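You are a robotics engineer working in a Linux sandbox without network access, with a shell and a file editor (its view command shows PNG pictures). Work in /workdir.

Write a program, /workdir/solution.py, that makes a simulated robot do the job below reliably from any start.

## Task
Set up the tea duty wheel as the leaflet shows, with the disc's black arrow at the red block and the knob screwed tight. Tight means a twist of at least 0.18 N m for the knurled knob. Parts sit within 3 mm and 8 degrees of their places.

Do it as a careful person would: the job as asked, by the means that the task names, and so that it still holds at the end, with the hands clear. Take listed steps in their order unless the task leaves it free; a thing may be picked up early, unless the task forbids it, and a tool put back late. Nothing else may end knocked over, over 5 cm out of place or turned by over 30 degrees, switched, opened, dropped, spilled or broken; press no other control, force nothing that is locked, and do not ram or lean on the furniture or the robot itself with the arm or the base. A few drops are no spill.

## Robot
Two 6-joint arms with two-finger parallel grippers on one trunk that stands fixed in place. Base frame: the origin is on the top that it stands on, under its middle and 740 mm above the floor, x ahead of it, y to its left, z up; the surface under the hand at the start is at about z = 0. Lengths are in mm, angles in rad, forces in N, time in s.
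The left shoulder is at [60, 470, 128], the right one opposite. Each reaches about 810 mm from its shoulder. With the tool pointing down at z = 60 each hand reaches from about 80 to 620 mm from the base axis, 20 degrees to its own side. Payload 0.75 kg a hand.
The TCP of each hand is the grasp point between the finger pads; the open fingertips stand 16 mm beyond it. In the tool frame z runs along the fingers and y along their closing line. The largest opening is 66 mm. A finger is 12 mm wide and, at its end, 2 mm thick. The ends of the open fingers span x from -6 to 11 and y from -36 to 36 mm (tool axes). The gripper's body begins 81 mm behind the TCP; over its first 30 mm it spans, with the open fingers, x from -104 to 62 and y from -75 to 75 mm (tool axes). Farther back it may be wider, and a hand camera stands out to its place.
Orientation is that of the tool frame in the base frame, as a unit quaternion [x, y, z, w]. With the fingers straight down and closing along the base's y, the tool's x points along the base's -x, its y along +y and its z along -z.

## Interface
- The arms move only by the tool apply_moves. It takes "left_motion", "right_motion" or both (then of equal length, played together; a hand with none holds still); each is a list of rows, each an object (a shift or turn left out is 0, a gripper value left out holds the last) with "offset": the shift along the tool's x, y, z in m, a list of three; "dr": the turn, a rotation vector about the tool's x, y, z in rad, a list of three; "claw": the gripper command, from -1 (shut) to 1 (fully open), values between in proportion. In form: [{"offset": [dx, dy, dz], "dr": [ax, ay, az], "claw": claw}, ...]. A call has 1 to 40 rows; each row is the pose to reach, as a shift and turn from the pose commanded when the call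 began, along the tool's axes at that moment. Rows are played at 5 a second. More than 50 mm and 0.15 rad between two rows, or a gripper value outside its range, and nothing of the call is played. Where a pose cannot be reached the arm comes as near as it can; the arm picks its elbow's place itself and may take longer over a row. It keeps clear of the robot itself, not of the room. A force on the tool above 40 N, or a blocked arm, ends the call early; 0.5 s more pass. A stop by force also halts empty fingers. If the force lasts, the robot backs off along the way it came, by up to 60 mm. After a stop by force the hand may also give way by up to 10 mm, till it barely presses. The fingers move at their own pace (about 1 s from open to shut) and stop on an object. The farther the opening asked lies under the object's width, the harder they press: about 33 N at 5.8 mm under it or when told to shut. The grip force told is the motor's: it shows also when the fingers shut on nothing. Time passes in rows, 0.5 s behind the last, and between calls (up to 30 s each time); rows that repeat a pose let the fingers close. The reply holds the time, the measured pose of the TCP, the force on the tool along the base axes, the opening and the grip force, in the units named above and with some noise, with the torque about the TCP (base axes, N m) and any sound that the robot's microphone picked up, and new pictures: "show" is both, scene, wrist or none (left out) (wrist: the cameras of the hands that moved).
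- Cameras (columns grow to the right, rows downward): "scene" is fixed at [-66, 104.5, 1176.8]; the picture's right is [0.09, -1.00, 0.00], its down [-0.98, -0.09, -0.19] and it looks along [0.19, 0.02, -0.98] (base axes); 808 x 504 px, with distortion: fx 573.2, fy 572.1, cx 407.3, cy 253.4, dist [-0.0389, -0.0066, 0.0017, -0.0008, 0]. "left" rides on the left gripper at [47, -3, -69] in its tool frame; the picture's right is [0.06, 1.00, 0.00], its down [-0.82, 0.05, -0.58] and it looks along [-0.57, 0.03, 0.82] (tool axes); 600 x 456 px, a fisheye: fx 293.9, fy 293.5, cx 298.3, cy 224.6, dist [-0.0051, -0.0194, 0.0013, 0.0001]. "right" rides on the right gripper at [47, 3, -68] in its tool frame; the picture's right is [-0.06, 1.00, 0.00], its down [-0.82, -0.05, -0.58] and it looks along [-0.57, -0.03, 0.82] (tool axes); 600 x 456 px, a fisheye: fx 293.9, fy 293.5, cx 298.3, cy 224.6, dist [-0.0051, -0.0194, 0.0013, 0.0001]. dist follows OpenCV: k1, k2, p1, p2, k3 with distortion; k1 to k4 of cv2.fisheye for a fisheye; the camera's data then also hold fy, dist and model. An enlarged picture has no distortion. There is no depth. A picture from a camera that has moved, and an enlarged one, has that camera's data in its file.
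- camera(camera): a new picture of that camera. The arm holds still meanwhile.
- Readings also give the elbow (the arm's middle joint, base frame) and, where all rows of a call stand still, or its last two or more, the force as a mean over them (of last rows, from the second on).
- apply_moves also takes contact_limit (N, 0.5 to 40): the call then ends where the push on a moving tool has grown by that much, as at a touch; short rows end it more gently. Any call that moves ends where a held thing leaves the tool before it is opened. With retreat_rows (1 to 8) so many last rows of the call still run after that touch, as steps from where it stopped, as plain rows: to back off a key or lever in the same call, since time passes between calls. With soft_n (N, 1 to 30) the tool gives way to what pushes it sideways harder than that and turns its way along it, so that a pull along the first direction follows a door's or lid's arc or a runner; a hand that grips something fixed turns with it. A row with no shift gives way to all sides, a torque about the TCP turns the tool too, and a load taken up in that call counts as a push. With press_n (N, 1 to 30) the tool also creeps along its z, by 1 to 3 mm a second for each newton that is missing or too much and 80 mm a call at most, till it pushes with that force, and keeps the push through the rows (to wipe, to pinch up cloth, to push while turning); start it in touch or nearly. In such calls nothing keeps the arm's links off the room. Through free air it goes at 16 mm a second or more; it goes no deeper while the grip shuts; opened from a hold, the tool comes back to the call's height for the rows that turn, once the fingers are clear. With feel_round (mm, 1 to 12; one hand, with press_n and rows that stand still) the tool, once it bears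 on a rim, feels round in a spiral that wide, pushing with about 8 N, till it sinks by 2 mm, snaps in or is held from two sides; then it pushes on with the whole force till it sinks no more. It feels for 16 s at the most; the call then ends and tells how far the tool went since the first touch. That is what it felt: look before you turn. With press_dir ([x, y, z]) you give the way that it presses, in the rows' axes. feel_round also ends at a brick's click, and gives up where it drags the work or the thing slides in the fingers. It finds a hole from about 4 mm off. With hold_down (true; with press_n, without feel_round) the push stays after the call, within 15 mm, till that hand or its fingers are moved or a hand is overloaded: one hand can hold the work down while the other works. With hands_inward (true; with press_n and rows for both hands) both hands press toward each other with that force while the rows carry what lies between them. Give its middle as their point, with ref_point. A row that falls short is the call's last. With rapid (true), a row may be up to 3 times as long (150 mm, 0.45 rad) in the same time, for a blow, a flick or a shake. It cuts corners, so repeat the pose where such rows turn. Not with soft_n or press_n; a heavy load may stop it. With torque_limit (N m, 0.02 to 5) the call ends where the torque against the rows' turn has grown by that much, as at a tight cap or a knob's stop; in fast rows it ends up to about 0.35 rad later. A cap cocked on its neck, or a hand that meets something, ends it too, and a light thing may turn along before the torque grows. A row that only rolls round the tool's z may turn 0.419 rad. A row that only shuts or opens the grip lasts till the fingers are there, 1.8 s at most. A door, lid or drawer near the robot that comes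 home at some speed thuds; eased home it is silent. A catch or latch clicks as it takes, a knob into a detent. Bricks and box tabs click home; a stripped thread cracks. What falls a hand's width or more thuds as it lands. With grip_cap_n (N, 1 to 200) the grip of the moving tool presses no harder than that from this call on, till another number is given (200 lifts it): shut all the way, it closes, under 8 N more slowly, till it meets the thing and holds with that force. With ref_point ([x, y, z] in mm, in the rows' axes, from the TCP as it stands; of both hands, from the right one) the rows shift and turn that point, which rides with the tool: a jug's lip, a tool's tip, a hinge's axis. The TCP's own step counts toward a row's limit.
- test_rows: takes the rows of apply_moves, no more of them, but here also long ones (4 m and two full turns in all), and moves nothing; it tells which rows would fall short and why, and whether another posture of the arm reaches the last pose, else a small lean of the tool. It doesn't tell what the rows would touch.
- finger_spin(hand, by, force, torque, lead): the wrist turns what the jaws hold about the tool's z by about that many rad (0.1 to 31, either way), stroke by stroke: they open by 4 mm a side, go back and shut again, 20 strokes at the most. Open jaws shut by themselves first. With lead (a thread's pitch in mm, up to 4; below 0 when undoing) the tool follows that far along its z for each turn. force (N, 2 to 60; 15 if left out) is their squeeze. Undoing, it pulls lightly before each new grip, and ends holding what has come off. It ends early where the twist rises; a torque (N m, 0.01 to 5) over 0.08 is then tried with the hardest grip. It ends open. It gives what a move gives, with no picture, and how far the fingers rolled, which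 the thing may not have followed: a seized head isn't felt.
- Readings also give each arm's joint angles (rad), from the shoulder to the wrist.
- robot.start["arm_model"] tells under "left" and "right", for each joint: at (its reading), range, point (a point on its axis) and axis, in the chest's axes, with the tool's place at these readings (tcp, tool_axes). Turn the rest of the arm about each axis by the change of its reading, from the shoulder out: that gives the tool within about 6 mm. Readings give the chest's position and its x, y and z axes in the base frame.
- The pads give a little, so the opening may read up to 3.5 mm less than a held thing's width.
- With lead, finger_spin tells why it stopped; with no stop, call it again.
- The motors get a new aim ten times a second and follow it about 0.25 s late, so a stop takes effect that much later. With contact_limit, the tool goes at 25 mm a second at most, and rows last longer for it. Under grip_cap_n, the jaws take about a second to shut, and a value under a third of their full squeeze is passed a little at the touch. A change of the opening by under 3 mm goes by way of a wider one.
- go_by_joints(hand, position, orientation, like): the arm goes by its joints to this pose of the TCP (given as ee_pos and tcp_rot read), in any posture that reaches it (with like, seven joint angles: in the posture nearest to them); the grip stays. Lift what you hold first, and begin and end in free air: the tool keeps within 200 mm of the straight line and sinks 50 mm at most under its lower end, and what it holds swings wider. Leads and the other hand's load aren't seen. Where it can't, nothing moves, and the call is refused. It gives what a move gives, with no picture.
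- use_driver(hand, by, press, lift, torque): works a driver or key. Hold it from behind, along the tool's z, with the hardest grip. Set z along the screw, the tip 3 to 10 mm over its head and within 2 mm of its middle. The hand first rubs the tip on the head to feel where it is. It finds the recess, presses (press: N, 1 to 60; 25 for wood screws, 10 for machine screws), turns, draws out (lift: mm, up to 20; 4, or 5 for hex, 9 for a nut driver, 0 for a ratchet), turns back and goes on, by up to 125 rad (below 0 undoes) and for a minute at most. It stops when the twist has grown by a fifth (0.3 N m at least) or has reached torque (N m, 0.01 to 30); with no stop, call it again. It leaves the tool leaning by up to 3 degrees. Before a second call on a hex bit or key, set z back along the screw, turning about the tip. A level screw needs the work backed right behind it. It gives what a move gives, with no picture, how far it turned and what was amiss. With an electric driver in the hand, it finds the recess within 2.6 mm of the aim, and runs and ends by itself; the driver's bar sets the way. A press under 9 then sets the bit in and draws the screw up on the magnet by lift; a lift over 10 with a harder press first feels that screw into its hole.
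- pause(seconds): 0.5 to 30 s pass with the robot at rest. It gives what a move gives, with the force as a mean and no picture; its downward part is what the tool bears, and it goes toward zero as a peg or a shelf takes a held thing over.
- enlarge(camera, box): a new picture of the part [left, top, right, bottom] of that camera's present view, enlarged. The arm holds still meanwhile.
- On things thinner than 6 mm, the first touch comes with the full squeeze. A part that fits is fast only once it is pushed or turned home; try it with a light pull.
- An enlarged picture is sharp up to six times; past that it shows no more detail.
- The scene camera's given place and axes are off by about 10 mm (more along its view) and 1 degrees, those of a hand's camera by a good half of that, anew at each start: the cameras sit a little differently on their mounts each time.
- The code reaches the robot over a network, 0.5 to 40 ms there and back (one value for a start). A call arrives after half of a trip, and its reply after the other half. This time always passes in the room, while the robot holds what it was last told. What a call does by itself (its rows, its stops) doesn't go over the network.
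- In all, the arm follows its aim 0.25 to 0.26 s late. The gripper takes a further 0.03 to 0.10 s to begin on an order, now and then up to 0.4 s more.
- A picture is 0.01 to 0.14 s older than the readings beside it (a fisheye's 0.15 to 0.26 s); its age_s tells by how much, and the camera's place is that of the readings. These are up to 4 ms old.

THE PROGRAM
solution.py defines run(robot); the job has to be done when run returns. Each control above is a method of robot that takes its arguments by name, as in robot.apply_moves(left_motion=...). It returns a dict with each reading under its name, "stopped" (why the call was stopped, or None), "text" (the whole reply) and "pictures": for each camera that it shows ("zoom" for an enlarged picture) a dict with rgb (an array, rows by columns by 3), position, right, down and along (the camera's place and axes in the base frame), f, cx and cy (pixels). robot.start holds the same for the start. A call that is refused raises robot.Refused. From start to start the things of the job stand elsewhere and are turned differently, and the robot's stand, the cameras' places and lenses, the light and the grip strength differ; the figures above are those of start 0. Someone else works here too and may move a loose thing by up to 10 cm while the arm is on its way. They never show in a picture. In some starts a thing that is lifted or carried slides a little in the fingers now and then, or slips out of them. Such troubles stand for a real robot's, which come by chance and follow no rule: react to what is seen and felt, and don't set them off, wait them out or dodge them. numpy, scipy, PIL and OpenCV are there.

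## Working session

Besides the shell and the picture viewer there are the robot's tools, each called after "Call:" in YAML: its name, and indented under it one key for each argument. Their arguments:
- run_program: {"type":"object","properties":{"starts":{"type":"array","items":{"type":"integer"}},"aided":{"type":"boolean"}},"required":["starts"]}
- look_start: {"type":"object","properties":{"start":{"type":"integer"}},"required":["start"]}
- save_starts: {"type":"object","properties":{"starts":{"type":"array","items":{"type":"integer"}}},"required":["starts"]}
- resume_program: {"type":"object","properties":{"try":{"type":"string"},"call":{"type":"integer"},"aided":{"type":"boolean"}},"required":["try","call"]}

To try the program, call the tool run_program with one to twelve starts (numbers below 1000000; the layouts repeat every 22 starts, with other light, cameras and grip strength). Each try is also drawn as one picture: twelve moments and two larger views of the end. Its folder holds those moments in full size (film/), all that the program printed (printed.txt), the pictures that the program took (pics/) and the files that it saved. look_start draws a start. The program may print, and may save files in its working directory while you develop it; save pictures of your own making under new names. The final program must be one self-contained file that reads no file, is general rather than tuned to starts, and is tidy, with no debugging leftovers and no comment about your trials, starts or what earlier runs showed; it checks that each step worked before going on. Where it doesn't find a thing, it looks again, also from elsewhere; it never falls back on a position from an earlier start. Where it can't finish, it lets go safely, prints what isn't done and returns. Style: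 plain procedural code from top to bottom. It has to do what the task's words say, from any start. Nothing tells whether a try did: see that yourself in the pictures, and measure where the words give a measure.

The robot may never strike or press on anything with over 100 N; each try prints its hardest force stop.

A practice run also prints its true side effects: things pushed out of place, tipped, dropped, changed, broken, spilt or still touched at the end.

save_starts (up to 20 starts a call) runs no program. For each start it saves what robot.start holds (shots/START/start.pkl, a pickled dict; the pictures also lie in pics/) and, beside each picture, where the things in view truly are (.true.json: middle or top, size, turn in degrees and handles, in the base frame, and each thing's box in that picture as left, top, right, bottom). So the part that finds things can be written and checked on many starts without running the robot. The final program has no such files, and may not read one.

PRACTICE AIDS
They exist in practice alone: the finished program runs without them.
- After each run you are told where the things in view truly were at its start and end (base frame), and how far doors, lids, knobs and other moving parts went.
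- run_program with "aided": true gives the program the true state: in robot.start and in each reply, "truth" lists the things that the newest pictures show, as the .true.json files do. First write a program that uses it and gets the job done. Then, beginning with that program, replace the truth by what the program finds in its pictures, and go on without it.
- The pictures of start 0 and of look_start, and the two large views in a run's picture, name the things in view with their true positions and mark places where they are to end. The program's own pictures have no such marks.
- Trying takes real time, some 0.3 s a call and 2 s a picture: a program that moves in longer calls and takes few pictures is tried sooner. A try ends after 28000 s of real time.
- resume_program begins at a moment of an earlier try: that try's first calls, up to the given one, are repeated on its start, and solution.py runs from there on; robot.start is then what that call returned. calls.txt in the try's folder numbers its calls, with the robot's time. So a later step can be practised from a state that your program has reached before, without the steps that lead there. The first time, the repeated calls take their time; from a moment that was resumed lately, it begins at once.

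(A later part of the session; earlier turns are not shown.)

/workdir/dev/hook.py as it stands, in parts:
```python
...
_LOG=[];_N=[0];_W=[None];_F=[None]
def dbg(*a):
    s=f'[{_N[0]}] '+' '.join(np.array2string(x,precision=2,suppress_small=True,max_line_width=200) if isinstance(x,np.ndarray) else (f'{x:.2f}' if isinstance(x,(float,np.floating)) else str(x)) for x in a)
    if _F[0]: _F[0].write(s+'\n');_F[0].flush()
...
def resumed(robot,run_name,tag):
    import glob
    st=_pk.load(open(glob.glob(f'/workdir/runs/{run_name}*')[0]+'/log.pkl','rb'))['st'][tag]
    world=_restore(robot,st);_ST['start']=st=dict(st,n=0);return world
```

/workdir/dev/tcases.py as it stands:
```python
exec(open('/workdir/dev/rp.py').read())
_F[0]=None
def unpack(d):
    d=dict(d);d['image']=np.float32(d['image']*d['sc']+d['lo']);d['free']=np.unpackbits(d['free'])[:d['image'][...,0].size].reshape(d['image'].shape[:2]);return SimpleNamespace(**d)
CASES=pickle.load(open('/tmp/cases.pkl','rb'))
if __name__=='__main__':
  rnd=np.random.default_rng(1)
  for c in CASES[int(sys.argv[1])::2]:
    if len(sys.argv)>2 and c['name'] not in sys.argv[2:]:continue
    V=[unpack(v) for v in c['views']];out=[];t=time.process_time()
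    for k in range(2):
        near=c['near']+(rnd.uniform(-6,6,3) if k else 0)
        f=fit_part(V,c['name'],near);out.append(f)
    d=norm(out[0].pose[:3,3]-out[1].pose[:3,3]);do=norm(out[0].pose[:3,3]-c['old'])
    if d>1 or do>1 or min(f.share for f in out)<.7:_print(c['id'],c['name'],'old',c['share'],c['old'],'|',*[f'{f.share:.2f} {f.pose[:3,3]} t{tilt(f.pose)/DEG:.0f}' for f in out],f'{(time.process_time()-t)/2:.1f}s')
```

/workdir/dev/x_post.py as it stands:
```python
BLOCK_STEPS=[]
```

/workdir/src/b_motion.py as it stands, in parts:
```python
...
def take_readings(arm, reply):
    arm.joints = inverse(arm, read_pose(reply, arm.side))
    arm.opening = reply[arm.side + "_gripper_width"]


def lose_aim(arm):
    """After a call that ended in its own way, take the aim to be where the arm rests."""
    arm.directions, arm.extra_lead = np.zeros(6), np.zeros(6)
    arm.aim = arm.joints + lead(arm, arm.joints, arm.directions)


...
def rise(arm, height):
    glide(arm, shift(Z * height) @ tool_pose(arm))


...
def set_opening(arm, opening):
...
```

```bash
cd /workdir; sed -n '/INSTALLED disc/,$p' runs/019_start72/dbg.txt | grep -v CHECK | cut -c1-210 | head -150
```

```text
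[349] INSTALLED disc True 10.76
[358] fit_part washer 0.68 145 [  39.7  -176.03    5.99] near [  42. -178.   20.] tilt 2.49 2.76
[360] plan right washer cost 0.09 w 24.00 holdtilt 0.00 tooltilt 2.49 rest None 1.76
[364]   refit washer 0.97 105 [ 0.13  0.04 -0.   -1.01 -0.34 -1.34]
[366]   touch [-0.01 -0.1   0.25 -1.05 -0.94 -0.8 ]
[368] picked 23.00
[373]   refit washer 0.60 44 [ 1.93 12.08  0.01  0.56 -0.74  2.13]
[375]   base [217.21  19.1   25.81] 179.91 0.06 share 0.99 197
[380]   refit washer 0.73 51 [ 1.03  2.15 -0.02 -0.2   0.21 -0.6 ]
[383]   touch [ 0.04  0.09  0.14  0.56 -0.2  -1.35]
[384]   touch [  0.2   -0.68   0.09   4.01  -0.02 -13.11]
[385]   touch [  0.09  -0.33   0.     3.38  -0.16 -11.18]
[386]   touch [ 0.12 -0.17 -0.02  2.42 -0.06 -8.64]
[388] released
[394]   base [217.35  19.9   25.88] 179.89 0.07 share 0.98 297
[400]   base [217.31  19.4   25.83] 179.89 0.01 share 0.96 290
[400] inspect washer [-3.86  0.24  0.    0.28 -0.    0.88] share 0.77 103
[400] INSTALLED washer True 8.75
[409] fit_part knob 0.74 133 [  89.09 -288.66   12.43] near [  84. -290.   20.] tilt 46.26 2.40
[409] fit_part spacer 0.42 98 [  87.05 -288.71   15.44] near [  84. -290.   20.] tilt 52.80 2.18
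[416] plan right knob cost 2.59 w 24.60 holdtilt 10.00 tooltilt 36.26 rest [ 250. -130.   10.] 1.41
[421]   refit knob 0.84 76 [-0.07  0.17 -0.    2.79  0.39  5.17]
[423] PRINT knob: the right arm stopped: out of reach
[433] fit_part knob 0.93 168 [  89.13 -288.85   12.98] near [  89.09 -288.66   12.43] tilt 46.13 2.38
[439] plan right knob cost 3.54 w 24.60 holdtilt 10.00 tooltilt 56.02 rest [ 250. -130.   10.] 1.74
[443]   refit knob 1.00 90 [ 0.07 -0.07  0.   -1.25 -1.01  0.92]
[445]   touch [-0.59  0.03  0.24 -0.32  0.31 -0.94]
[447] picked 24.50
[449]   refit knob 1.00 70 [-0.33 -0.46 -0.   -0.36  0.22 -0.97]
[455]   touch [-0.43 -0.2  -0.31 -1.45  1.58 -3.08]
[457] released
[466] fit_part knob 0.79 142 [ 250.48 -128.34   20.36] near [ 249.17 -128.17   19.79] tilt 4.30 2.97
[466] fit_part spacer 0.47 105 [ 252.77 -129.87   24.27] near [ 249.17 -128.17   19.79] tilt 36.74 2.88
[468] plan right knob cost 0.15 w 24.60 holdtilt 0.00 tooltilt 4.30 rest None 2.19
[473]   refit knob 0.99 89 [-0.09  0.1   0.    0.15 -0.61 -0.54]
[475]   touch [-0.12  0.2  -0.    0.36  0.32 -0.79]
[477] picked 24.00
[482]   refit knob 1.00 72 [ 0.37  0.35 -0.   -1.61  0.5  -0.44]
[484]   base [217.43  19.35  25.9 ] 179.83 0.04 share 1.00 205
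[489]   refit knob 1.00 72 [ 0.3   0.17  0.   -0.1   0.1  -0.14]
[492]   touch [-0.03  0.04  0.17 -0.18  0.51 -2.25]
[493]   roll 2.39 False q 2.60 [217.16  21.41  91.55] 23.80 [33.2, [0.33, -0.18, 0.03], [-0.9, -0.5, -0.7]] []
[495] released
[501]   base [217.21  19.47  25.83] -180.00 0.12 share 0.93 296
[507]   base [217.3   19.45  25.77] 179.90 0.13 share 0.92 296
[507] inspect knob [-0.88 -2.15  0.    0.4  -0.01  8.81] share 0.82 147
[513]   base [217.57  19.75  25.87] 179.89 0.04 share 0.92 276
[519]   base [217.33  19.15  25.66] -179.99 0.03 share 0.93 284
[519] inspect disc None share 0.58 153
[519] PRINT knob: the arrow cannot be made out
[526]   base [217.17  19.29  25.99] 179.98 0.05 share 0.93 298
[532]   base [217.46  19.53  26.08] 179.99 0.14 share 0.91 288
[532] inspect knob [ 0.99 -0.08  0.   -0.03  0.04  7.95] share 0.76 136
[538]   base [217.39  19.44  25.87] 179.99 0.04 share 0.92 280
[544]   base [217.45  19.29  25.8 ] 179.86 0.11 share 0.93 278
[544] inspect disc [ 0.1   0.07  0.38  0.47 -0.22 -0.45] share 0.74 198
[552]   roll 0.00 False q -2.60 [217.37  20.45  93.42] 38.80 [0.1, [-0.03, 0.1, -0.02], [0.7, 2.7, 3.1]] []
[553]   touch [-0.07 -0.16 -0.19 -0.56 -0.05  0.73]
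[555]   roll 4.00 False q 1.39 [218.67  18.74  85.62] 24.70 [33.4, [0.29, -0.09, 0.02], [0.1, -3.6, -0.4]] []
[556]   touch [ 0.28  0.23  0.23 -1.18 -0.89  2.96]
[558]   roll -3.99 False q -2.59 [216.68  17.33  88.49] 36.70 [0.1, [0.01, -0.02, -0.02], [1.3, 3.9, -1.4]] []
[559]   touch [-0.14  0.05  0.17 -0.26  0.98 -0.88]
[561]   roll 4.00 False q 1.39 [216.08  17.15  88.33] 24.00 [33.0, [-0.18, 0.15, 0.02], [3.1, 7.6, 0.1]] []
[562]   touch [ 0.25 -0.11  0.    1.05 -2.27 -0.47]
[564]   roll -3.99 False q -2.61 [218.06  20.45  90.32] 35.90 [0.1, [0.15, 0.02, -0.01], [-3.0, -8.1, -1.0]] []
[565]   touch [ 0.13  0.27 -0.3   1.51  0.14 -1.67]
[567]   roll 4.00 False q 1.39 [215.07  18.24  87.1 ] 23.80 [33.1, [-0.12, 0.08, 0.05], [-0.1, -0.8, 6.5]] []
[568]   touch [ 0.27  0.12 -0.    2.19 -1.33 -0.04]
[570]   roll -3.99 False q -2.60 [217.86  18.84  86.51] 35.90 [0.1, [0.01, 0.02, -0.03], [-0.7, -3.8, 0.5]] []
[571]   touch [-0.07 -0.17 -0.2  -0.01  0.69 -0.05]
[573]   roll 4.00 False q 1.39 [216.46  18.24  85.2 ] 24.80 [33.2, [-0.05, 0.09, 0.0], [-0.5, -2.5, 2.8]] []
[574]   touch [ 0.61  0.09  0.01  0.8  -1.15  0.97]
[576]   roll -4.00 False q -2.60 [216.94  21.15  86.81] 36.70 [0.0, [-0.03, -0.02, 0.01], [-1.6, -2.4, -0.1]] []
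[577]   touch [-0.03  0.09 -0.21 -0.26  0.19  0.74]
[579]   roll 4.00 False q 1.39 [216.08  16.23  84.19] 24.00 [33.5, [0.0, -0.04, 0.04], [-0.5, 1.3, -2.7]] []
[580]   touch [ 0.51  0.22  0.    0.96 -2.9   1.38]
[582]   roll -3.99 False q -2.60 [218.55  20.55  87.04] 35.90 [0.0, [0.09, 0.0, 0.01], [-1.8, -4.9, -0.6]] []
[583]   touch [-0.03  0.09 -0.11 -0.02  0.67  1.25]
[585]   roll 4.00 False q 1.39 [214.87  17.62  82.26] 23.80 [32.7, [-0.14, 0.12, 0.02], [0.7, 1.7, 6.5]] []
[586]   touch [ 0.64  0.44 -0.    2.19 -2.06  2.41]
[588]   roll -3.99 False q -2.60 [218.74  21.55  86.03] 35.90 [0.0, [0.07, 0.02, -0.05], [-2.5, -5.1, -0.7]] []
[589]   touch [-0.07 -0.17 -0.32  0.25  0.52  1.77]
[591]   roll 4.00 False q 1.39 [215.16  18.13  80.79] 24.50 [32.8, [0.04, 0.02, 0.02], [-1.7, -2.4, -0.8]] []
[592]   touch [ 0.63  0.33  0.    1.98 -1.52  3.01]
[594]   roll -3.99 False q -2.61 [217.44  20.64  84.3 ] 36.40 [0.0, [-0.05, -0.04, 0.0], [-1.6, -4.1, -0.5]] []
[595]   touch [-0.38 -0.28 -0.   -0.79  0.66  2.17]
[597]   roll 4.00 False q 1.39 [216.86  18.13  80.28] 24.70 [32.5, [-0.29, 0.1, 0.06], [1.0, 2.2, 2.8]] []
[598]   touch [ 0.51  0.22 -0.    0.38 -1.41  2.71]
[600]   roll -3.99 False q -2.59 [218.06  18.14  83.53] 36.60 [0.1, [0.15, -0.04, -0.03], [-0.9, -1.0, -3.4]] []
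[601]   touch [-0.03  0.09 -0.11  0.07  0.88 -1.63]
[603] STOPPED apply_moves stopped in row 32 (right hand): the torque grew by the amount asked; the commanded pose is now the measured one
[603]   roll 4.00 True q 1.02 [216.26  17.15  83.23] 23.60 [33.3, [0.18, -0.01, -0.11], [-1.0, -0.7, 0.1]] []
[604] STOPPED apply_moves stopped in row 11 (right hand): the torque grew by the amount asked; the commanded pose is now the measured one
[604]   roll 1.10 True q 1.27 [215.86  17.35  83.32] 23.60 [32.8, [0.22, -0.02, -0.1], [-1.0, -1.8, 0.2]] []
[605] STOPPED apply_moves stopped in row 5 (right hand): the torque grew by the amount asked; the commanded pose is now the measured one
[605]   roll 0.40 True q 1.30 [215.66  17.45  83.33] 23.80 [32.7, [0.22, -0.09, -0.13], [-0.2, -1.9, -0.2]] []
[606]   touch [ 0.34  0.02 -0.34  1.59 -1.69 -1.02]
[608] SCREWED True
[614]   base [217.11  17.46  26.12] 173.56 0.05 share 0.61 193
[620]   base [217.42  17.88  25.82] 172.98 0.10 share 0.92 309
[620] inspect knob [-0.11  0.95  0.   -0.57 -0.15  0.42] share 0.97 174
[626]   base [217.43  17.99  25.72] 173.05 0.12 share 0.95 280
[632]   base [217.31  17.82  25.94] 173.02 0.13 share 0.93 281
[632] inspect disc [-0.56 -0.3  -0.7   0.51  0.02 -0.31] share 0.69 188
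[632] INSTALLED knob True 37.09
[634] PRINT The wheel is set up.
```

View /workdir/runs/019_start72/film.png

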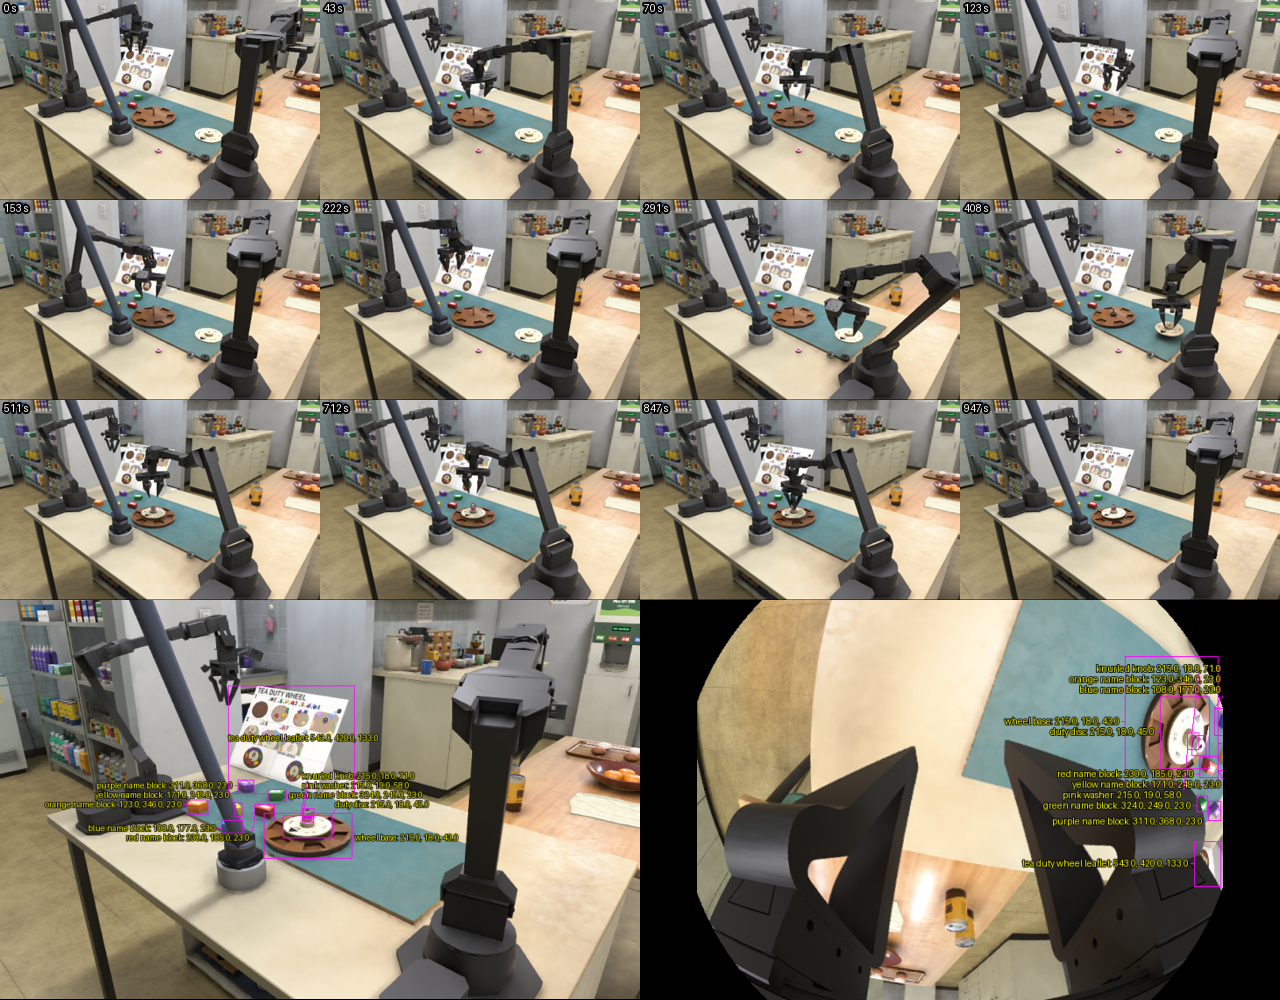

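```bash
cd /workdir; for s in 69 75 67; do echo == $s; sed -n '/INSTALLED washer/,$p' runs/019_start$s/dbg.txt | grep -v "CHECK\|touch\|roll -[34]" | sed 's/stopped in row/row/; s/; the commanded.*//' | cut -c1-170 | tail -32; done; ls runs
```

```text
== 69
[776] released
[782]   base [199.9   26.34  25.84] -172.94 0.19 share 0.97 305
[788]   base [199.7   26.16  25.66] -172.96 0.09 share 0.94 300
[788] inspect knob [ 1.27  4.85  0.   -0.79 -0.35  7.24] share 0.73 132
[794]   base [199.83  26.13  25.95] -173.07 0.12 share 0.96 276
[800]   base [200.06  26.2   25.74] -173.02 0.26 share 0.95 264
[800] inspect disc [ 0.36 -0.21  0.2   0.27 -0.33 -0.5 ] share 0.61 166
[807]   roll 0.00 False q -2.60 [199.69  27.01  93.37] 38.40 [0.0, [-0.15, 0.03, -0.03], [-0.1, 2.0, 2.7]] []
[810]   roll 4.00 False q 1.40 [199.8   26.64  85.46] 23.90 [20.7, [0.23, -0.01, 0.05], [-1.3, -1.2, 0.9]] []
[816]   roll 4.00 False q 1.39 [199.7   26.63  86.75] 25.10 [21.1, [-0.27, 0.06, 0.03], [-0.6, -2.2, 3.6]] []
[822]   roll 4.00 False q 1.40 [200.    26.44  83.95] 24.70 [21.1, [0.19, -0.02, 0.02], [0.0, -3.2, 1.3]] []
[828]   roll 4.00 False q 1.40 [200.19  23.95  82.57] 23.90 [21.1, [0.04, 0.04, 0.01], [-0.4, 2.5, -0.4]] []
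[834]   roll 4.00 False q 1.39 [195.81  24.75  84.06] 23.90 [20.9, [-0.24, 0.03, 0.11], [0.6, 4.7, -0.8]] []
[840]   roll 4.00 False q 1.39 [197.    25.25  82.56] 24.30 [20.4, [-0.24, 0.06, 0.04], [2.2, 7.5, 0.1]] []
[846]   roll 4.00 False q 1.39 [196.72  26.84  83.06] 23.90 [20.8, [-0.04, -0.1, 0.04], [-3.1, -8.9, 0.6]] []
[852]   roll 4.00 False q 1.40 [202.19  23.35  81.86] 23.90 [20.8, [-0.25, 0.16, 0.03], [3.4, 7.6, -1.0]] []
[858]   roll 4.00 False q 1.39 [198.8   23.86  77.29] 23.90 [20.7, [-0.04, -0.02, 0.07], [-1.9, -6.1, 2.0]] []
[864] STOPPED apply_moves row 4 (right hand): the torque grew by the amount asked
[864]   roll 4.00 True q -2.25 [203.69  25.83  84.54] 23.90 [21.3, [-0.11, 0.16, -0.12], [-0.1, 1.0, -0.3]] []
[865] STOPPED apply_moves row 16 (right hand): the torque grew by the amount asked
[865]   roll 1.10 True q -1.84 [206.08  24.93  84.73] 23.60 [20.7, [0.06, 0.1, -0.07], [-0.3, 1.0, 0.5]] []
[866] STOPPED apply_moves row 4 (right hand): the torque grew by the amount asked
[866]   roll 0.40 True q -1.83 [206.08  24.83  84.73] 23.60 [20.5, [0.04, 0.12, -0.04], [-0.1, -0.4, 1.2]] []
[869] SCREWED True
[875]   base [200.76  23.69  25.78] -175.02 0.19 share 0.95 302
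[881]   base [200.75  23.74  25.91] -175.05 0.10 share 0.95 294
[881] inspect knob [ 1.03 -0.33  0.    0.22 -0.14  0.32] share 0.94 170
[887]   base [200.8   23.88  25.85] -175.08 0.14 share 0.99 280
[893]   base [200.92  24.02  25.73] -174.94 0.24 share 0.96 279
[893] inspect disc [ 0.38  0.09 -1.92  0.25 -0.42 -0.7 ] share 0.67 182
[893] INSTALLED knob True 16.89
[896] PRINT The wheel is set up.
== 75
[839]   roll 2.42 False q 2.60 [193.47 -18.41  89.81] 24.80 [33.0, [0.11, -0.15, 0.01], [0.1, 0.9, 4.7]] []
[841] released
[847]   base [193.04 -18.82  25.99] -179.74 0.10 share 0.91 312
[853]   base [193.41 -18.9   25.61] -179.75 0.04 share 0.94 327
[853] inspect knob [-0.19  0.05  0.   -0.1  -0.21  8.27] share 0.92 166
[859]   base [193.27 -18.89  25.82] -179.61 0.04 share 0.96 299
[865]   base [193.48 -19.02  25.98] -179.66 0.07 share 0.91 277
[865] inspect disc [ 0.53  0.09  0.54  0.38 -0.12 -0.71] share 0.41 114
[873]   roll -0.00 False q -2.59 [191.8  -19.48  95.07] 38.80 [0.1, [0.0, -0.05, 0.0], [-0.9, -1.3, 1.0]] []
[876]   roll 4.00 False q 1.39 [192.78 -18.82  87.08] 23.80 [33.1, [0.28, -0.05, 0.04], [-1.7, -5.1, 0.3]] []
[882]   roll 4.00 False q 1.39 [192.17 -18.47  85.53] 23.80 [32.5, [-0.16, -0.01, 0.06], [0.2, 0.2, 1.6]] []
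[888]   roll 4.00 False q 1.39 [192.77 -19.04  88.59] 24.80 [32.5, [-0.16, -0.07, 0.03], [1.7, 3.9, 0.9]] []
[894]   roll 4.00 False q 1.39 [192.27 -18.78  85.92] 24.10 [32.4, [-0.27, 0.05, 0.08], [0.2, 2.8, 8.9]] []
[900]   roll 4.00 False q 1.39 [193.37 -18.68  83.61] 23.80 [33.3, [-0.2, 0.03, 0.05], [0.5, 1.2, 2.6]] []
[906]   roll 4.00 False q 1.40 [192.67 -19.95  85.87] 24.80 [33.0, [-0.35, 0.05, 0.06], [1.5, 6.5, 1.0]] []
[912]   roll 4.00 False q 1.39 [192.17 -19.49  82.6 ] 24.10 [33.2, [-0.22, 0.0, 0.09], [-1.2, -3.5, 4.6]] []
[918]   roll 4.00 False q 1.38 [194.06 -19.58  81.31] 23.80 [32.3, [0.03, -0.14, 0.09], [-0.7, -3.9, 0.9]] []
[924] STOPPED apply_moves row 34 (right hand): the torque grew by the amount asked
[924]   roll 4.00 True q 1.29 [194.15 -19.46  80.02] 23.80 [33.5, [0.16, -0.11, -0.17], [-1.5, -2.7, -1.1]] []
[925] STOPPED apply_moves row 8 (right hand): the torque grew by the amount asked
[925]   roll 1.10 True q 1.45 [194.05 -19.46  80.02] 23.80 [33.4, [0.19, -0.12, -0.07], [-1.3, -1.9, -0.6]] []
[926] STOPPED apply_moves row 4 (right hand): the torque grew by the amount asked
[926]   roll 0.40 True q 1.47 [194.06 -19.47  80.02] 23.80 [32.5, [0.09, -0.05, -0.04], [-0.6, -2.4, -0.8]] []
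[929] SCREWED True
[935]   base [190.78 -19.54  25.82] 179.91 0.04 share 0.93 324
[941]   base [190.72 -18.99  25.98] 179.82 0.03 share 0.98 335
[941] inspect knob [-0.29  0.31  0.    0.17 -0.04  1.57] share 0.99 179
[947]   base [190.76 -19.1   25.68] 179.92 0.04 share 0.99 317
[953]   base [190.76 -19.19  25.53] 179.93 0.07 share 0.96 300
[953] inspect disc [-0.01 -0.11 -0.6   0.39  0.35  0.01] share 0.78 216
[953] INSTALLED knob True 123.83
[956] PRINT The wheel is set up.
== 67
[429]   roll 2.36 False q 2.59 [198.09  23.36  90.11] 24.80 [26.9, [-0.12, -0.16, 0.03], [0.8, 2.5, 8.0]] []
[431] released
[437]   base [198.34  23.25  26.07] 151.47 0.09 share 0.94 301
[443]   base [198.03  22.88  25.77] 151.31 0.05 share 0.93 297
[443] inspect knob [-0.99  3.85  0.   -0.47 -0.11  8.17] share 0.88 159
[449]   base [198.23  23.17  26.06] 151.39 0.07 share 0.93 280
[455]   base [198.21  22.95  26.01] 151.44 0.14 share 0.94 283
[455] inspect disc [ 0.72  0.85 -0.35 -0.02  0.1  -0.01] share 0.55 151
[461]   roll -0.00 False q -2.60 [197.97  23.85  93.38] 38.90 [0.2, [0.13, -0.07, 0.0], [-1.1, -4.0, 0.7]] []
[464]   roll 4.00 False q 1.39 [197.26  23.15  88.47] 24.10 [27.1, [0.02, 0.02, 0.0], [-1.6, -3.3, 2.6]] []
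[470]   roll 4.00 False q 1.39 [198.07  23.24  86.47] 23.80 [27.1, [-0.1, 0.05, 0.01], [0.2, 4.0, 5.0]] []
[476]   roll 4.00 False q 1.39 [198.22  20.44  86.05] 24.80 [27.1, [0.22, 0.01, 0.03], [0.0, 0.4, -3.7]] []
[482]   roll 4.00 False q 1.39 [196.73  20.96  82.15] 24.40 [27.6, [0.07, 0.03, 0.03], [-1.6, -6.8, 0.0]] []
[488]   roll 4.00 False q 1.39 [196.81  20.17  84.56] 23.80 [26.6, [-0.13, 0.16, 0.02], [0.5, 2.8, 0.2]] []
[494]   roll 4.00 False q 1.39 [195.83  20.98  83.37] 24.40 [27.2, [0.16, -0.05, 0.02], [-3.6, -7.6, 2.4]] []
[500]   roll 4.00 False q 1.39 [197.63  20.76  79.85] 24.80 [27.5, [0.31, -0.1, 0.03], [-0.9, -5.2, -0.7]] []
[506]   roll 4.00 False q 1.39 [196.64  21.07  82.58] 23.80 [26.8, [0.19, 0.02, 0.02], [-0.4, -1.1, -1.8]] []
[512] STOPPED apply_moves row 34 (right hand): the torque grew by the amount asked
[512]   roll 4.00 True q 1.22 [197.55  21.45  81.57] 23.80 [27.1, [0.25, -0.03, -0.14], [-1.0, -4.6, -4.0]] []
[513] STOPPED apply_moves row 12 (right hand): the torque grew by the amount asked
[513]   roll 1.10 True q 1.51 [196.35  21.67  81.37] 23.80 [27.0, [0.26, -0.01, -0.01], [-1.5, -6.2, -3.6]] []
[514] STOPPED apply_moves row 5 (right hand): the torque grew by the amount asked
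[514]   roll 0.40 True q 1.54 [196.14  21.47  81.37] 23.80 [26.9, [0.08, 0.02, -0.08], [-1.5, -4.9, -4.3]] []
[517] SCREWED True
[523]   base [199.83  20.44  26.11] 149.46 0.05 share 0.95 317
[529]   base [200.03  20.65  25.94] 149.46 0.12 share 0.92 291
[529] inspect knob [0.67 0.65 0.   0.14 0.04 0.76] share 0.97 175
[535]   base [200.08  20.75  26.14] 149.52 0.09 share 0.93 270
[541]   base [199.9   20.84  25.99] 149.55 0.05 share 0.94 276
[541] inspect disc [-0.02  0.34 -1.38 -0.04  0.34 -0.39] share 0.63 174
[541] INSTALLED knob True 14.90
[545] PRINT The wheel is set up.
002_start2
003_start9
004_start9
005_start9
006_start2
007_start0
008_start11
008_start14
008_start19
008_start31
008_start4
008_start6
008_start8
009_start2
010_start2
011_start2
012_start2
012_start5
013_start2
014_start2
015_start2
016_start2
017_start2
018_start44
018_start45
018_start47
018_start48
018_start50
018_start51
018_start53
018_start55
019_start67
019_start69
019_start72
019_start75
```

```bash
cd /workdir; for r in 013 014 015 016 017; do echo "=== $r"; sed -n '/^def BODY/,$p' runs/${r}_start2/solution.py | head -45 | cut -c1-220; tail -n 32 runs/${r}_start2/dbg.txt | cut -c1-210; done 2>&1 | tail -190
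```

```text
=== 013
def BODY(robot):
    world=resumed(robot,'009','spacer')
    for name in POST_STEPS[1:]:
        if not install(world,name):break
[96] INSTALLED washer True 5.37
[96] CHECKPOINT washer
[105] fit_part knob 0.83 149 [ 143.18 -323.23   19.91] near [ 142. -326.   20.] tilt 1.61 1.45
[107] plan right knob cost 0.07 w 24.60 holdtilt 0.00 tooltilt 1.61 rest None 1.64
[111]   refit knob 0.98 88 [ 0.01 -0.02 -0.   -0.19 -0.55  0.5 ]
[113]   touch [-0.18  0.07  0.16 -1.11  0.01 -0.44]
[115] picked 24.20
[121]   refit knob 0.99 69 [ 1.05 -0.46  0.   -0.34  1.48 -0.16]
[123]   base [220.26  18.33  26.06] 179.23 0.07 share 0.89 93
[128]   refit knob 1.00 70 [ 0.21 -0.12  0.    0.02  0.13 -0.17]
[131]   touch [ 0.07  0.1  -0.1  -0.02  0.22 -1.9 ]
[131] CHECKPOINT knob_on
[131] Traceback (most recent call last):
  File "solution.py", line 1432, in run
    try:(body or globals().get('BODY') or _run)(_Rec(robot))
        ~~~~~~~~~~~~~~~~~~~~~~~~~~~~~~~~~~~~~~~^^^^^^^^^^^^^
  File "solution.py", line 1446, in BODY
    if not install(world,name):break
           ~~~~~~~^^^^^^^^^^^^
  File "solution.py", line 1399, in w
    t=_t.process_time();r=f(*a,**k)
                          ~^^^^^^^^
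  File "solution.py", line 1351, in install
    put_in_place(arm)
    ~~~~~~~~~~~~^^^^^
  File "solution.py", line 1275, in put_in_place
    return screw_down(arm)
  File "solution.py", line 1442, in screw_down
    _ck('knob_on',arm.world);raise ValueError('stop here')
                             ^^^^^^^^^^^^^^^^^^^^^^^^^^^^^
ValueError: stop here

=== 014
def BODY(robot):
    world=resumed(robot,'013','knob_on');arm=world.active
    def rep(r):
        take_readings(arm,r);dbg(tool_pose(arm)[:3,3],arm.joints[5],r['stopped'],r['right_wrist_torque'],r['right_ft_force'],[l for l in r['text'].split('\n') if not l.startswith(('left_','right_','chest','time'))])
    rep(robot.pause(seconds=.5))
    for k in range(4):
        r=robot.finger_spin(hand='right',by=14,force=15,torque=0.25,lead=1.25);rep(r)
        closeup_of(arm,'knob',world.base@seat('knob'))
    dbg(list(r.keys()))
    lose_aim(arm);arm.holding=None;rise(arm,50);take_view(arm)
[1] [ 290.69 -399.49  293.53] -0.04 None [0.0, -0.02, -0.01] [0.5, -0.5, 0.1] []
[2] STOPPED finger_spin the jaws are shut, and hold nothing
[2] [ 290.59 -399.99  293.53] -0.05 the jaws are shut, and hold nothing [-0.11, 0.09, -0.01] [1.6, 1.0, 1.3] ['fingers rolled: 0.0', 'strokes: 0', 'stopped: the jaws are shut, and hold nothing']
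[5] STOPPED finger_spin the jaws are shut, and hold nothing
[5] [ 290.59 -399.99  293.54] -0.05 the jaws are shut, and hold nothing [-0.09, 0.09, -0.03] [1.6, -0.2, 1.1] ['fingers rolled: 0.0', 'strokes: 0', 'stopped: the jaws are shut, and hold nothing']
[8] STOPPED finger_spin the jaws are shut, and hold nothing
[8] [ 290.6  -399.98  293.55] -0.05 the jaws are shut, and hold nothing [-0.1, 0.08, -0.04] [1.7, 0.3, 0.9] ['fingers rolled: 0.0', 'strokes: 0', 'stopped: the jaws are shut, and hold nothing']
[11] STOPPED finger_spin the jaws are shut, and hold nothing
[11] [ 290.6  -399.99  293.65] -0.05 the jaws are shut, and hold nothing [-0.07, 0.06, 0.02] [0.7, 1.2, 1.0] ['fingers rolled: 0.0', 'strokes: 0', 'stopped: the jaws are shut, and hold nothing']
[13] ['stopped', 'text', 'time', 'left_ee_pos', 'left_tcp_rot', 'left_ft_force', 'left_mean force', 'left_wrist_torque', 'left_gripper_width', 'left_gripper_force', 'left_joint angles', 'left_elbow', 'right_ee_
=== 015
def BODY(robot):
    world=resumed(robot,'013','knob_on');arm=world.active
    def rep(r):
        take_readings(arm,r);dbg(tool_pose(arm)[:3,3],arm.joints[5],r['stopped'],r['right_wrist_torque'],r['right_ft_force'],[l for l in r['text'].split('\n') if not l.startswith(('left_','right_','chest','time'))])
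    rep(robot.pause(seconds=.5))
    for k in range(4):
        r=robot.finger_spin(hand='right',by=14,force=15,torque=0.25,lead=1.25);rep(r)
        closeup_of(arm,'knob',world.base@seat('knob'))
    dbg(list(r.keys()))
    lose_aim(arm);arm.holding=None;rise(arm,50);take_view(arm)
[1] [220.26  17.82  91.14] -0.03 None [-0.25, -0.1, -0.02] [-0.1, 1.3, 8.4] []
[2] STOPPED finger_spin the arm has no room for the strokes
[2] [220.38  18.72  90.34] 3.00 the arm has no room for the strokes [0.25, -0.02, 0.03] [-0.5, -4.5, 0.2] ['fingers rolled: 4.276', 'strokes: 6', 'stopped: the arm has no room for the strokes']
[5] [220.15  16.94  89.45] 2.61 None [-0.07, 0.05, 0.06] [0.9, 0.8, 0.2] ['fingers rolled: 9.076', 'strokes: 5']
[8] STOPPED finger_spin the arm has no room for the strokes
[8] [220.46  16.37  85.57] 2.57 the arm has no room for the strokes [0.19, -0.16, 0.04] [-0.2, 1.8, 0.3] ['fingers rolled: 3.875', 'strokes: 4', 'stopped: the arm has no room for the strokes']
[11] [219.68  17.28  80.95] 2.61 None [0.18, 0.01, 0.0] [-3.1, -8.8, -1.7] ['fingers rolled: 6.58', 'strokes: 5']
[13] ['stopped', 'text', 'time', 'left_ee_pos', 'left_tcp_rot', 'left_ft_force', 'left_mean force', 'left_wrist_torque', 'left_gripper_width', 'left_gripper_force', 'left_joint angles', 'left_elbow', 'right_ee_
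=== 016
def BODY(robot):
    world=resumed(robot,'013','knob_on');arm=world.active
    def rep(tag,r):
        take_readings(arm,r);dbg(tag,tool_pose(arm)[:3,3],'q',arm.joints[5],'aim',arm.aim[5],arm.opening,r['stopped'],r['right_wrist_torque'],r['right_ft_force'],[l for l in r['text'].split('\n') if not l.startswith(('le
    def roll(by,step,sink=0,**k):
        n=int(abs(by)/step)+1
        rows=[{'dr':[0,0,by*(i+1)/n],'offset':[0,0,sink*(i+1)/n/1000]} for i in range(n)]
        r=robot.apply_moves(right_motion=rows+rows[-1:],**k)
        arm.aim=inverse(arm,forward(arm,arm.aim)@turn(Z*by)@shift(Z*sink));rep('roll %.2f'%by,r)
        if r['stopped']:lose_aim(arm)
        return r
    dbg(arm.joint_axes[5],arm.tool_at[:3,2])
    s=np.sign(arm.joint_axes[5]@arm.tool_at[:3,2]);total=0
    for k in range(9):
        by=2.7-s*arm.joints[5];q=arm.joints[5]
        if total<27:r=roll(by,.35,by/5,torque_limit=.15)
        else:
            r=roll(by,.14,by/5,torque_limit=.1)
        total+=abs(arm.joints[5]-q);dbg('total',total)
        if r['stopped'] and total>20:break
        set_opening(arm,34);roll(-2.7-s*arm.joints[5],.4);set_opening(arm,0)
    _ck('snug',world)
    for k in range(8):
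        roll(.05,.03)
    set_opening(arm,36);lose_aim(arm);arm.holding=None;rise(arm,50);fit_base(arm,world.placed)
[3] roll -5.39 [221.28  17.54  86.15] q -2.69 aim -2.69 34.10 None [-0.01, -0.05, -0.06] [0.0, 1.5, 1.4] []
[5] roll 5.39 [220.39  17.76  84.86] q 2.69 aim 2.70 24.80 None [0.21, -0.01, 0.04] [-1.4, -3.8, 0.9] []
[5] total 8.10
[7] roll -5.40 [221.58  16.75  83.34] q -2.69 aim -2.70 33.80 None [0.03, 0.0, 0.0] [0.8, 2.3, 1.1] []
[9] roll 5.40 [220.48  17.17  82.36] q 2.69 aim 2.70 23.90 None [-0.02, -0.02, 0.02] [-0.3, -1.5, 1.3] []
[9] total 13.49
[11] roll -5.40 [221.18  16.57  81.25] q -2.70 aim -2.70 33.80 None [-0.19, -0.02, -0.01] [0.9, 0.8, -0.2] []
[13] roll 5.40 [220.47  16.08  80.25] q 2.69 aim 2.70 24.80 None [-0.15, 0.07, 0.05] [0.4, 0.6, 2.0] []
[13] total 18.88
[15] roll -5.40 [220.98  16.27  80.15] q -2.69 aim -2.70 33.80 None [-0.23, 0.02, 0.02] [1.1, 6.6, 0.7] []
[17] roll 5.39 [220.18  16.18  79.65] q 2.69 aim 2.70 23.90 None [0.19, -0.09, 0.05] [-2.3, -6.3, 0.0] []
[17] total 24.26
[19] roll -5.39 [220.67  15.58  79.45] q -2.69 aim -2.69 33.80 None [0.02, -0.07, -0.02] [-1.0, -5.2, -2.1] []
[21] roll 5.39 [220.09  16.99  78.76] q 2.69 aim 2.70 24.80 None [0.21, -0.14, 0.05] [-2.0, -6.6, 0.2] []
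[21] total 29.64
[23] roll -5.39 [220.38  16.18  77.75] q -2.69 aim -2.69 33.80 None [-0.04, -0.06, 0.0] [-1.4, -1.5, 0.6] []
[25] roll 5.39 [220.09  16.6   77.06] q 2.69 aim 2.70 23.90 None [0.14, -0.03, 0.04] [-0.4, -1.2, -0.6] []
[25] total 35.01
[27] roll -5.39 [220.69  16.29  76.85] q -2.69 aim -2.69 33.80 None [-0.04, -0.03, 0.03] [0.6, 2.3, 1.3] []
[29] STOPPED apply_moves stopped in row 23 (right hand): the torque grew by the amount asked; the commanded pose is now the measured one
[29] roll 5.39 [220.4   17.1   76.36] q 0.36 aim 2.70 24.80 stopped in row 23 (right hand): the torque grew by the amount asked; the commanded pose is now the measured one [-0.26, -0.01, -0.11] [1.8, 3.6, 3.1] 
[29] total 38.06
[29] CHECKPOINT snug
[30] roll 0.05 [220.4   17.1   76.46] q 0.37 aim 0.41 24.80 None [0.23, 0.02, 0.11] [-1.0, -5.7, 0.1] []
[31] roll 0.05 [220.4   17.1   76.36] q 0.42 aim 0.46 24.80 None [-0.2, 0.12, 0.22] [2.5, 4.6, 4.1] []
[32] roll 0.05 [220.19  16.9   76.46] q 0.47 aim 0.51 24.80 None [-0.2, 0.02, 0.14] [1.8, 4.3, 2.2] []
[33] roll 0.05 [220.4   17.1   76.36] q 0.52 aim 0.56 24.80 None [-0.16, 0.03, 0.17] [2.6, 4.6, 1.1] []
[34] roll 0.05 [220.09  16.9   76.35] q 0.57 aim 0.61 24.80 None [-0.21, 0.03, 0.13] [3.0, 8.9, 5.2] []
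[35] roll 0.05 [220.09  16.9   76.46] q 0.63 aim 0.66 24.50 None [0.19, -0.09, 0.04] [-2.2, -5.2, 0.4] []
[36] roll 0.05 [220.29  17.    76.35] q 0.68 aim 0.71 24.20 None [-0.19, 0.02, 0.13] [1.5, 4.2, 1.9] []
[37] roll 0.05 [220.09  17.    76.35] q 0.73 aim 0.76 23.90 None [-0.19, 0.07, 0.07] [1.6, 3.5, 2.1] []
[41]   base [219.75  16.17  26.16] 178.92 0.11 share 0.75 110
=== 017
def BODY(robot):
    world=resumed(robot,'016','snug');arm=world.active
    arm.aim=arm.joints.copy()
    def rep(tag,r):
        take_readings(arm,r);T=[robot.pause(seconds=.5)['right_wrist_torque'][2] for _ in range(3)]
        dbg(tag,tool_pose(arm)[:3,3],'q %.3f lag %.3f'%(arm.joints[5],arm.aim[5]-arm.joints[5]),arm.opening,r['right_gripper_force'],r['stopped'],r['right_wrist_torque'][2],T,[l for l in r['text'].split('\n') if not l.st
    def roll(by,step,sink=0,**k):
        n=int(abs(by)/step)+1
        rows=[{'dr':[0,0,by*(i+1)/n],'offset':[0,0,sink*(i+1)/n/1000]} for i in range(n)]
        r=robot.apply_moves(right_motion=rows+rows[-1:],**k)
        arm.aim=inverse(arm,forward(arm,arm.aim)@turn(Z*by)@shift(Z*sink));rep('roll %.2f'%by,r)
        if r['stopped']:lose_aim(arm)
        return r
    closeup_of(arm,'knob',world.base@seat('knob'))
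    for k in range(8):
        roll(.1,.03)
        if k%2:closeup_of(arm,'knob',world.base@seat('knob'))
    r=robot.finger_spin(hand='right',by=1.5,force=60,torque=0.3,lead=1.25);take_readings(arm,r);arm.aim=arm.joints.copy();rep('spin',r)
    closeup_of(arm,'knob',world.base@seat('knob'))
    set_opening(arm,0)
    for k in range(8):roll(-.03,.03)
    set_opening(arm,36);lose_aim(arm);arm.holding=None;rise(arm,50)
[6] roll 0.10 [220.09  17.2   76.66] q 0.421 lag 0.037 24.80 24.20 None 0.14 [0.11, 0.06, 0.11] []
[10] roll 0.10 [220.5   17.49  76.55] q 0.521 lag 0.038 24.80 24.60 None 0.14 [0.09, 0.09, 0.11] []
[16] roll 0.10 [220.5   17.39  76.55] q 0.623 lag 0.036 24.50 24.00 None 0.13 [0.09, 0.1, 0.06] []
[20] roll 0.10 [220.7   17.4   76.56] q 0.728 lag 0.031 24.20 24.60 None 0.05 [0.05, 0.03, 0.03] []
[26] roll 0.10 [220.6   17.29  76.65] q 0.826 lag 0.033 23.90 24.10 None 0.16 [0.07, 0.06, 0.06] []
[30] roll 0.10 [220.6   17.2   76.66] q 0.907 lag 0.052 23.90 23.60 None 0.25 [0.2, 0.17, 0.17] []
[36] roll 0.10 [220.09  17.    76.65] q 0.995 lag 0.064 23.90 23.70 None 0.41 [0.34, 0.25, 0.25] []
[40] roll 0.10 [219.49  16.7   76.55] q 1.099 lag 0.059 24.20 24.20 None 0.39 [0.29, 0.26, 0.22] []
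[46] spin [221.92  26.95  79.4 ] q 2.628 lag 0.000 38.10 0.00 None -0.02 [0.01, 0.01, 0.01] ['fingers rolled: 1.501', 'strokes: 2']
[53] roll -0.03 [216.15  29.7   77.91] q 2.608 lag -0.010 0.00 18.70 None -0.01 [-0.03, -0.04, -0.05] []
[57] roll -0.03 [215.95  29.61  77.92] q 2.578 lag -0.010 0.00 18.90 None -0.07 [-0.01, -0.07, -0.05] []
[61] roll -0.03 [215.75  29.61  78.11] q 2.550 lag -0.012 0.00 19.20 None -0.04 [-0.05, -0.06, -0.04] []
[65] roll -0.03 [215.45  29.51  78.21] q 2.519 lag -0.011 0.00 18.70 None -0.05 [-0.05, -0.04, -0.04] []
[69] roll -0.03 [215.25  29.51  78.22] q 2.488 lag -0.010 0.00 18.80 None -0.06 [-0.04, -0.07, 0.0] []
[73] roll -0.03 [214.94  29.41  78.31] q 2.458 lag -0.010 0.00 18.90 None -0.06 [-0.01, -0.02, -0.03] []
[77] roll -0.03 [214.64  29.42  78.31] q 2.430 lag -0.012 0.00 18.70 None -0.08 [-0.05, 0.01, -0.07] []
[81] roll -0.03 [214.44  29.42  78.32] q 2.398 lag -0.011 0.00 18.70 None -0.07 [-0.03, -0.02, -0.01] []
```

```bash
cd /workdir; cat > dev/x_tq.py <<'E'
def BODY(robot):
    world=resumed(robot,'019_start72','knob_put');arm=world.active
    take_readings(arm,robot.start);arm.aim=arm.joints.copy();arm.holding=None
    def truth():
        r=robot.camera(camera=arm.side);return {t['name'].split()[-1]:(t['yaw'],t['centre']) for t in r.get('truth',[]) if t['name'].split()[-1] in('base','knob','disc','washer')}
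    def rep():
        T=[_LOG[-1][2]['right_wrist_torque'][2]]+[robot.pause(seconds=.5)['right_wrist_torque'][2] for _ in range(2)];r=_LOG[-1][2];lag0=arm.aim[5]-arm.joints[5];take_readings(arm,r)
        dbg('q %.3f lag %.3f %.3f'%(arm.joints[5],lag0,arm.aim[5]-arm.joints[5]),arm.opening,T,r['right_mean force'],truth())
    dbg(robot.start['text'][:600])
    for k in range(26):
        r=robot.apply_moves(right_motion=[{'dr':[0,0,.025]}]*2);take_readings(arm,r);arm.aim[5]+=.025
        rep()
    set_opening(arm,36);lose_aim(arm);rise(arm,50);dbg(truth())
E
./mk dev/x_tq.py; sed -n '600,606p' runs/019_start72/calls.txt | cut -c1-150
```

```text
600 890.1 s apply_moves
601 891.4 s apply_moves
602 892.7 s apply_moves
603 904.1 s apply_moves
604 909.2 s apply_moves
605 910.7 s apply_moves
606 912.2 s apply_moves
```

Call:
resume_program:
  try: "019_start72"
  call: 603
  aided: true

```text
start 72: the program ran to its end; ended at 985 s after 107 calls; force stops 0; side effects: none; picture: runs/020_start72/film.png
truly, at the start (base frame, mm): wheel base middle [215.0, 20.0, 43.0], turned -90.0 degrees; red name block middle [230.0, 185.0, 23.0], turned -82.0 degrees; yellow name block middle [171.0, 249.0, 23.0], turned 178.0 degrees; green name block middle [324.0, 249.0, 23.0], turned 127.0 degrees; blue name block middle [108.0, 177.0, 23.0], turned 115.0 degrees; purple name block middle [311.0, 368.0, 23.0], turned 78.0 degrees; orange name block middle [123.0, 346.0, 23.0], turned 114.0 degrees; black spacer middle [104.0, -339.0, 15.0], turned 172.0 degrees; duty disc middle [252.0, -264.0, 19.0], turned -95.0 degrees; pink washer middle [38.0, -176.0, 5.0], turned -37.0 degrees; knurled knob middle [88.0, -289.0, 11.0], turned -32.0 degrees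; teal work board middle [270.0, 20.0, 5.0], turned -90.0 degrees; tea duty wheel leaflet middle [543.0, 420.0, 133.0], turned -90.0 degrees
truly, at the end (base frame, mm): wheel base middle [215.0, 18.0, 43.0], turned -97.0 degrees; red name block middle [230.0, 185.0, 23.0], turned -82.0 degrees; yellow name block middle [171.0, 249.0, 23.0], turned 178.0 degrees; green name block middle [324.0, 249.0, 23.0], turned 126.0 degrees; blue name block middle [108.0, 177.0, 23.0], turned 115.0 degrees; purple name block middle [311.0, 368.0, 23.0], turned 78.0 degrees; orange name block middle [123.0, 346.0, 23.0], turned 114.0 degrees; duty disc middle [214.0, 18.0, 45.0], turned -103.0 degrees; pink washer middle [214.0, 18.0, 58.0], turned -66.0 degrees; knurled knob middle [215.0, 18.0, 71.0], turned -13.0 degrees; teal work board middle [270.0, 21.0, 5.0], turned -90.0 degrees; tea duty wheel leaflet middle [543.0, 420.0, 133.0], turned -90.0 degrees
calls 107 wall 130 cpu 2
```

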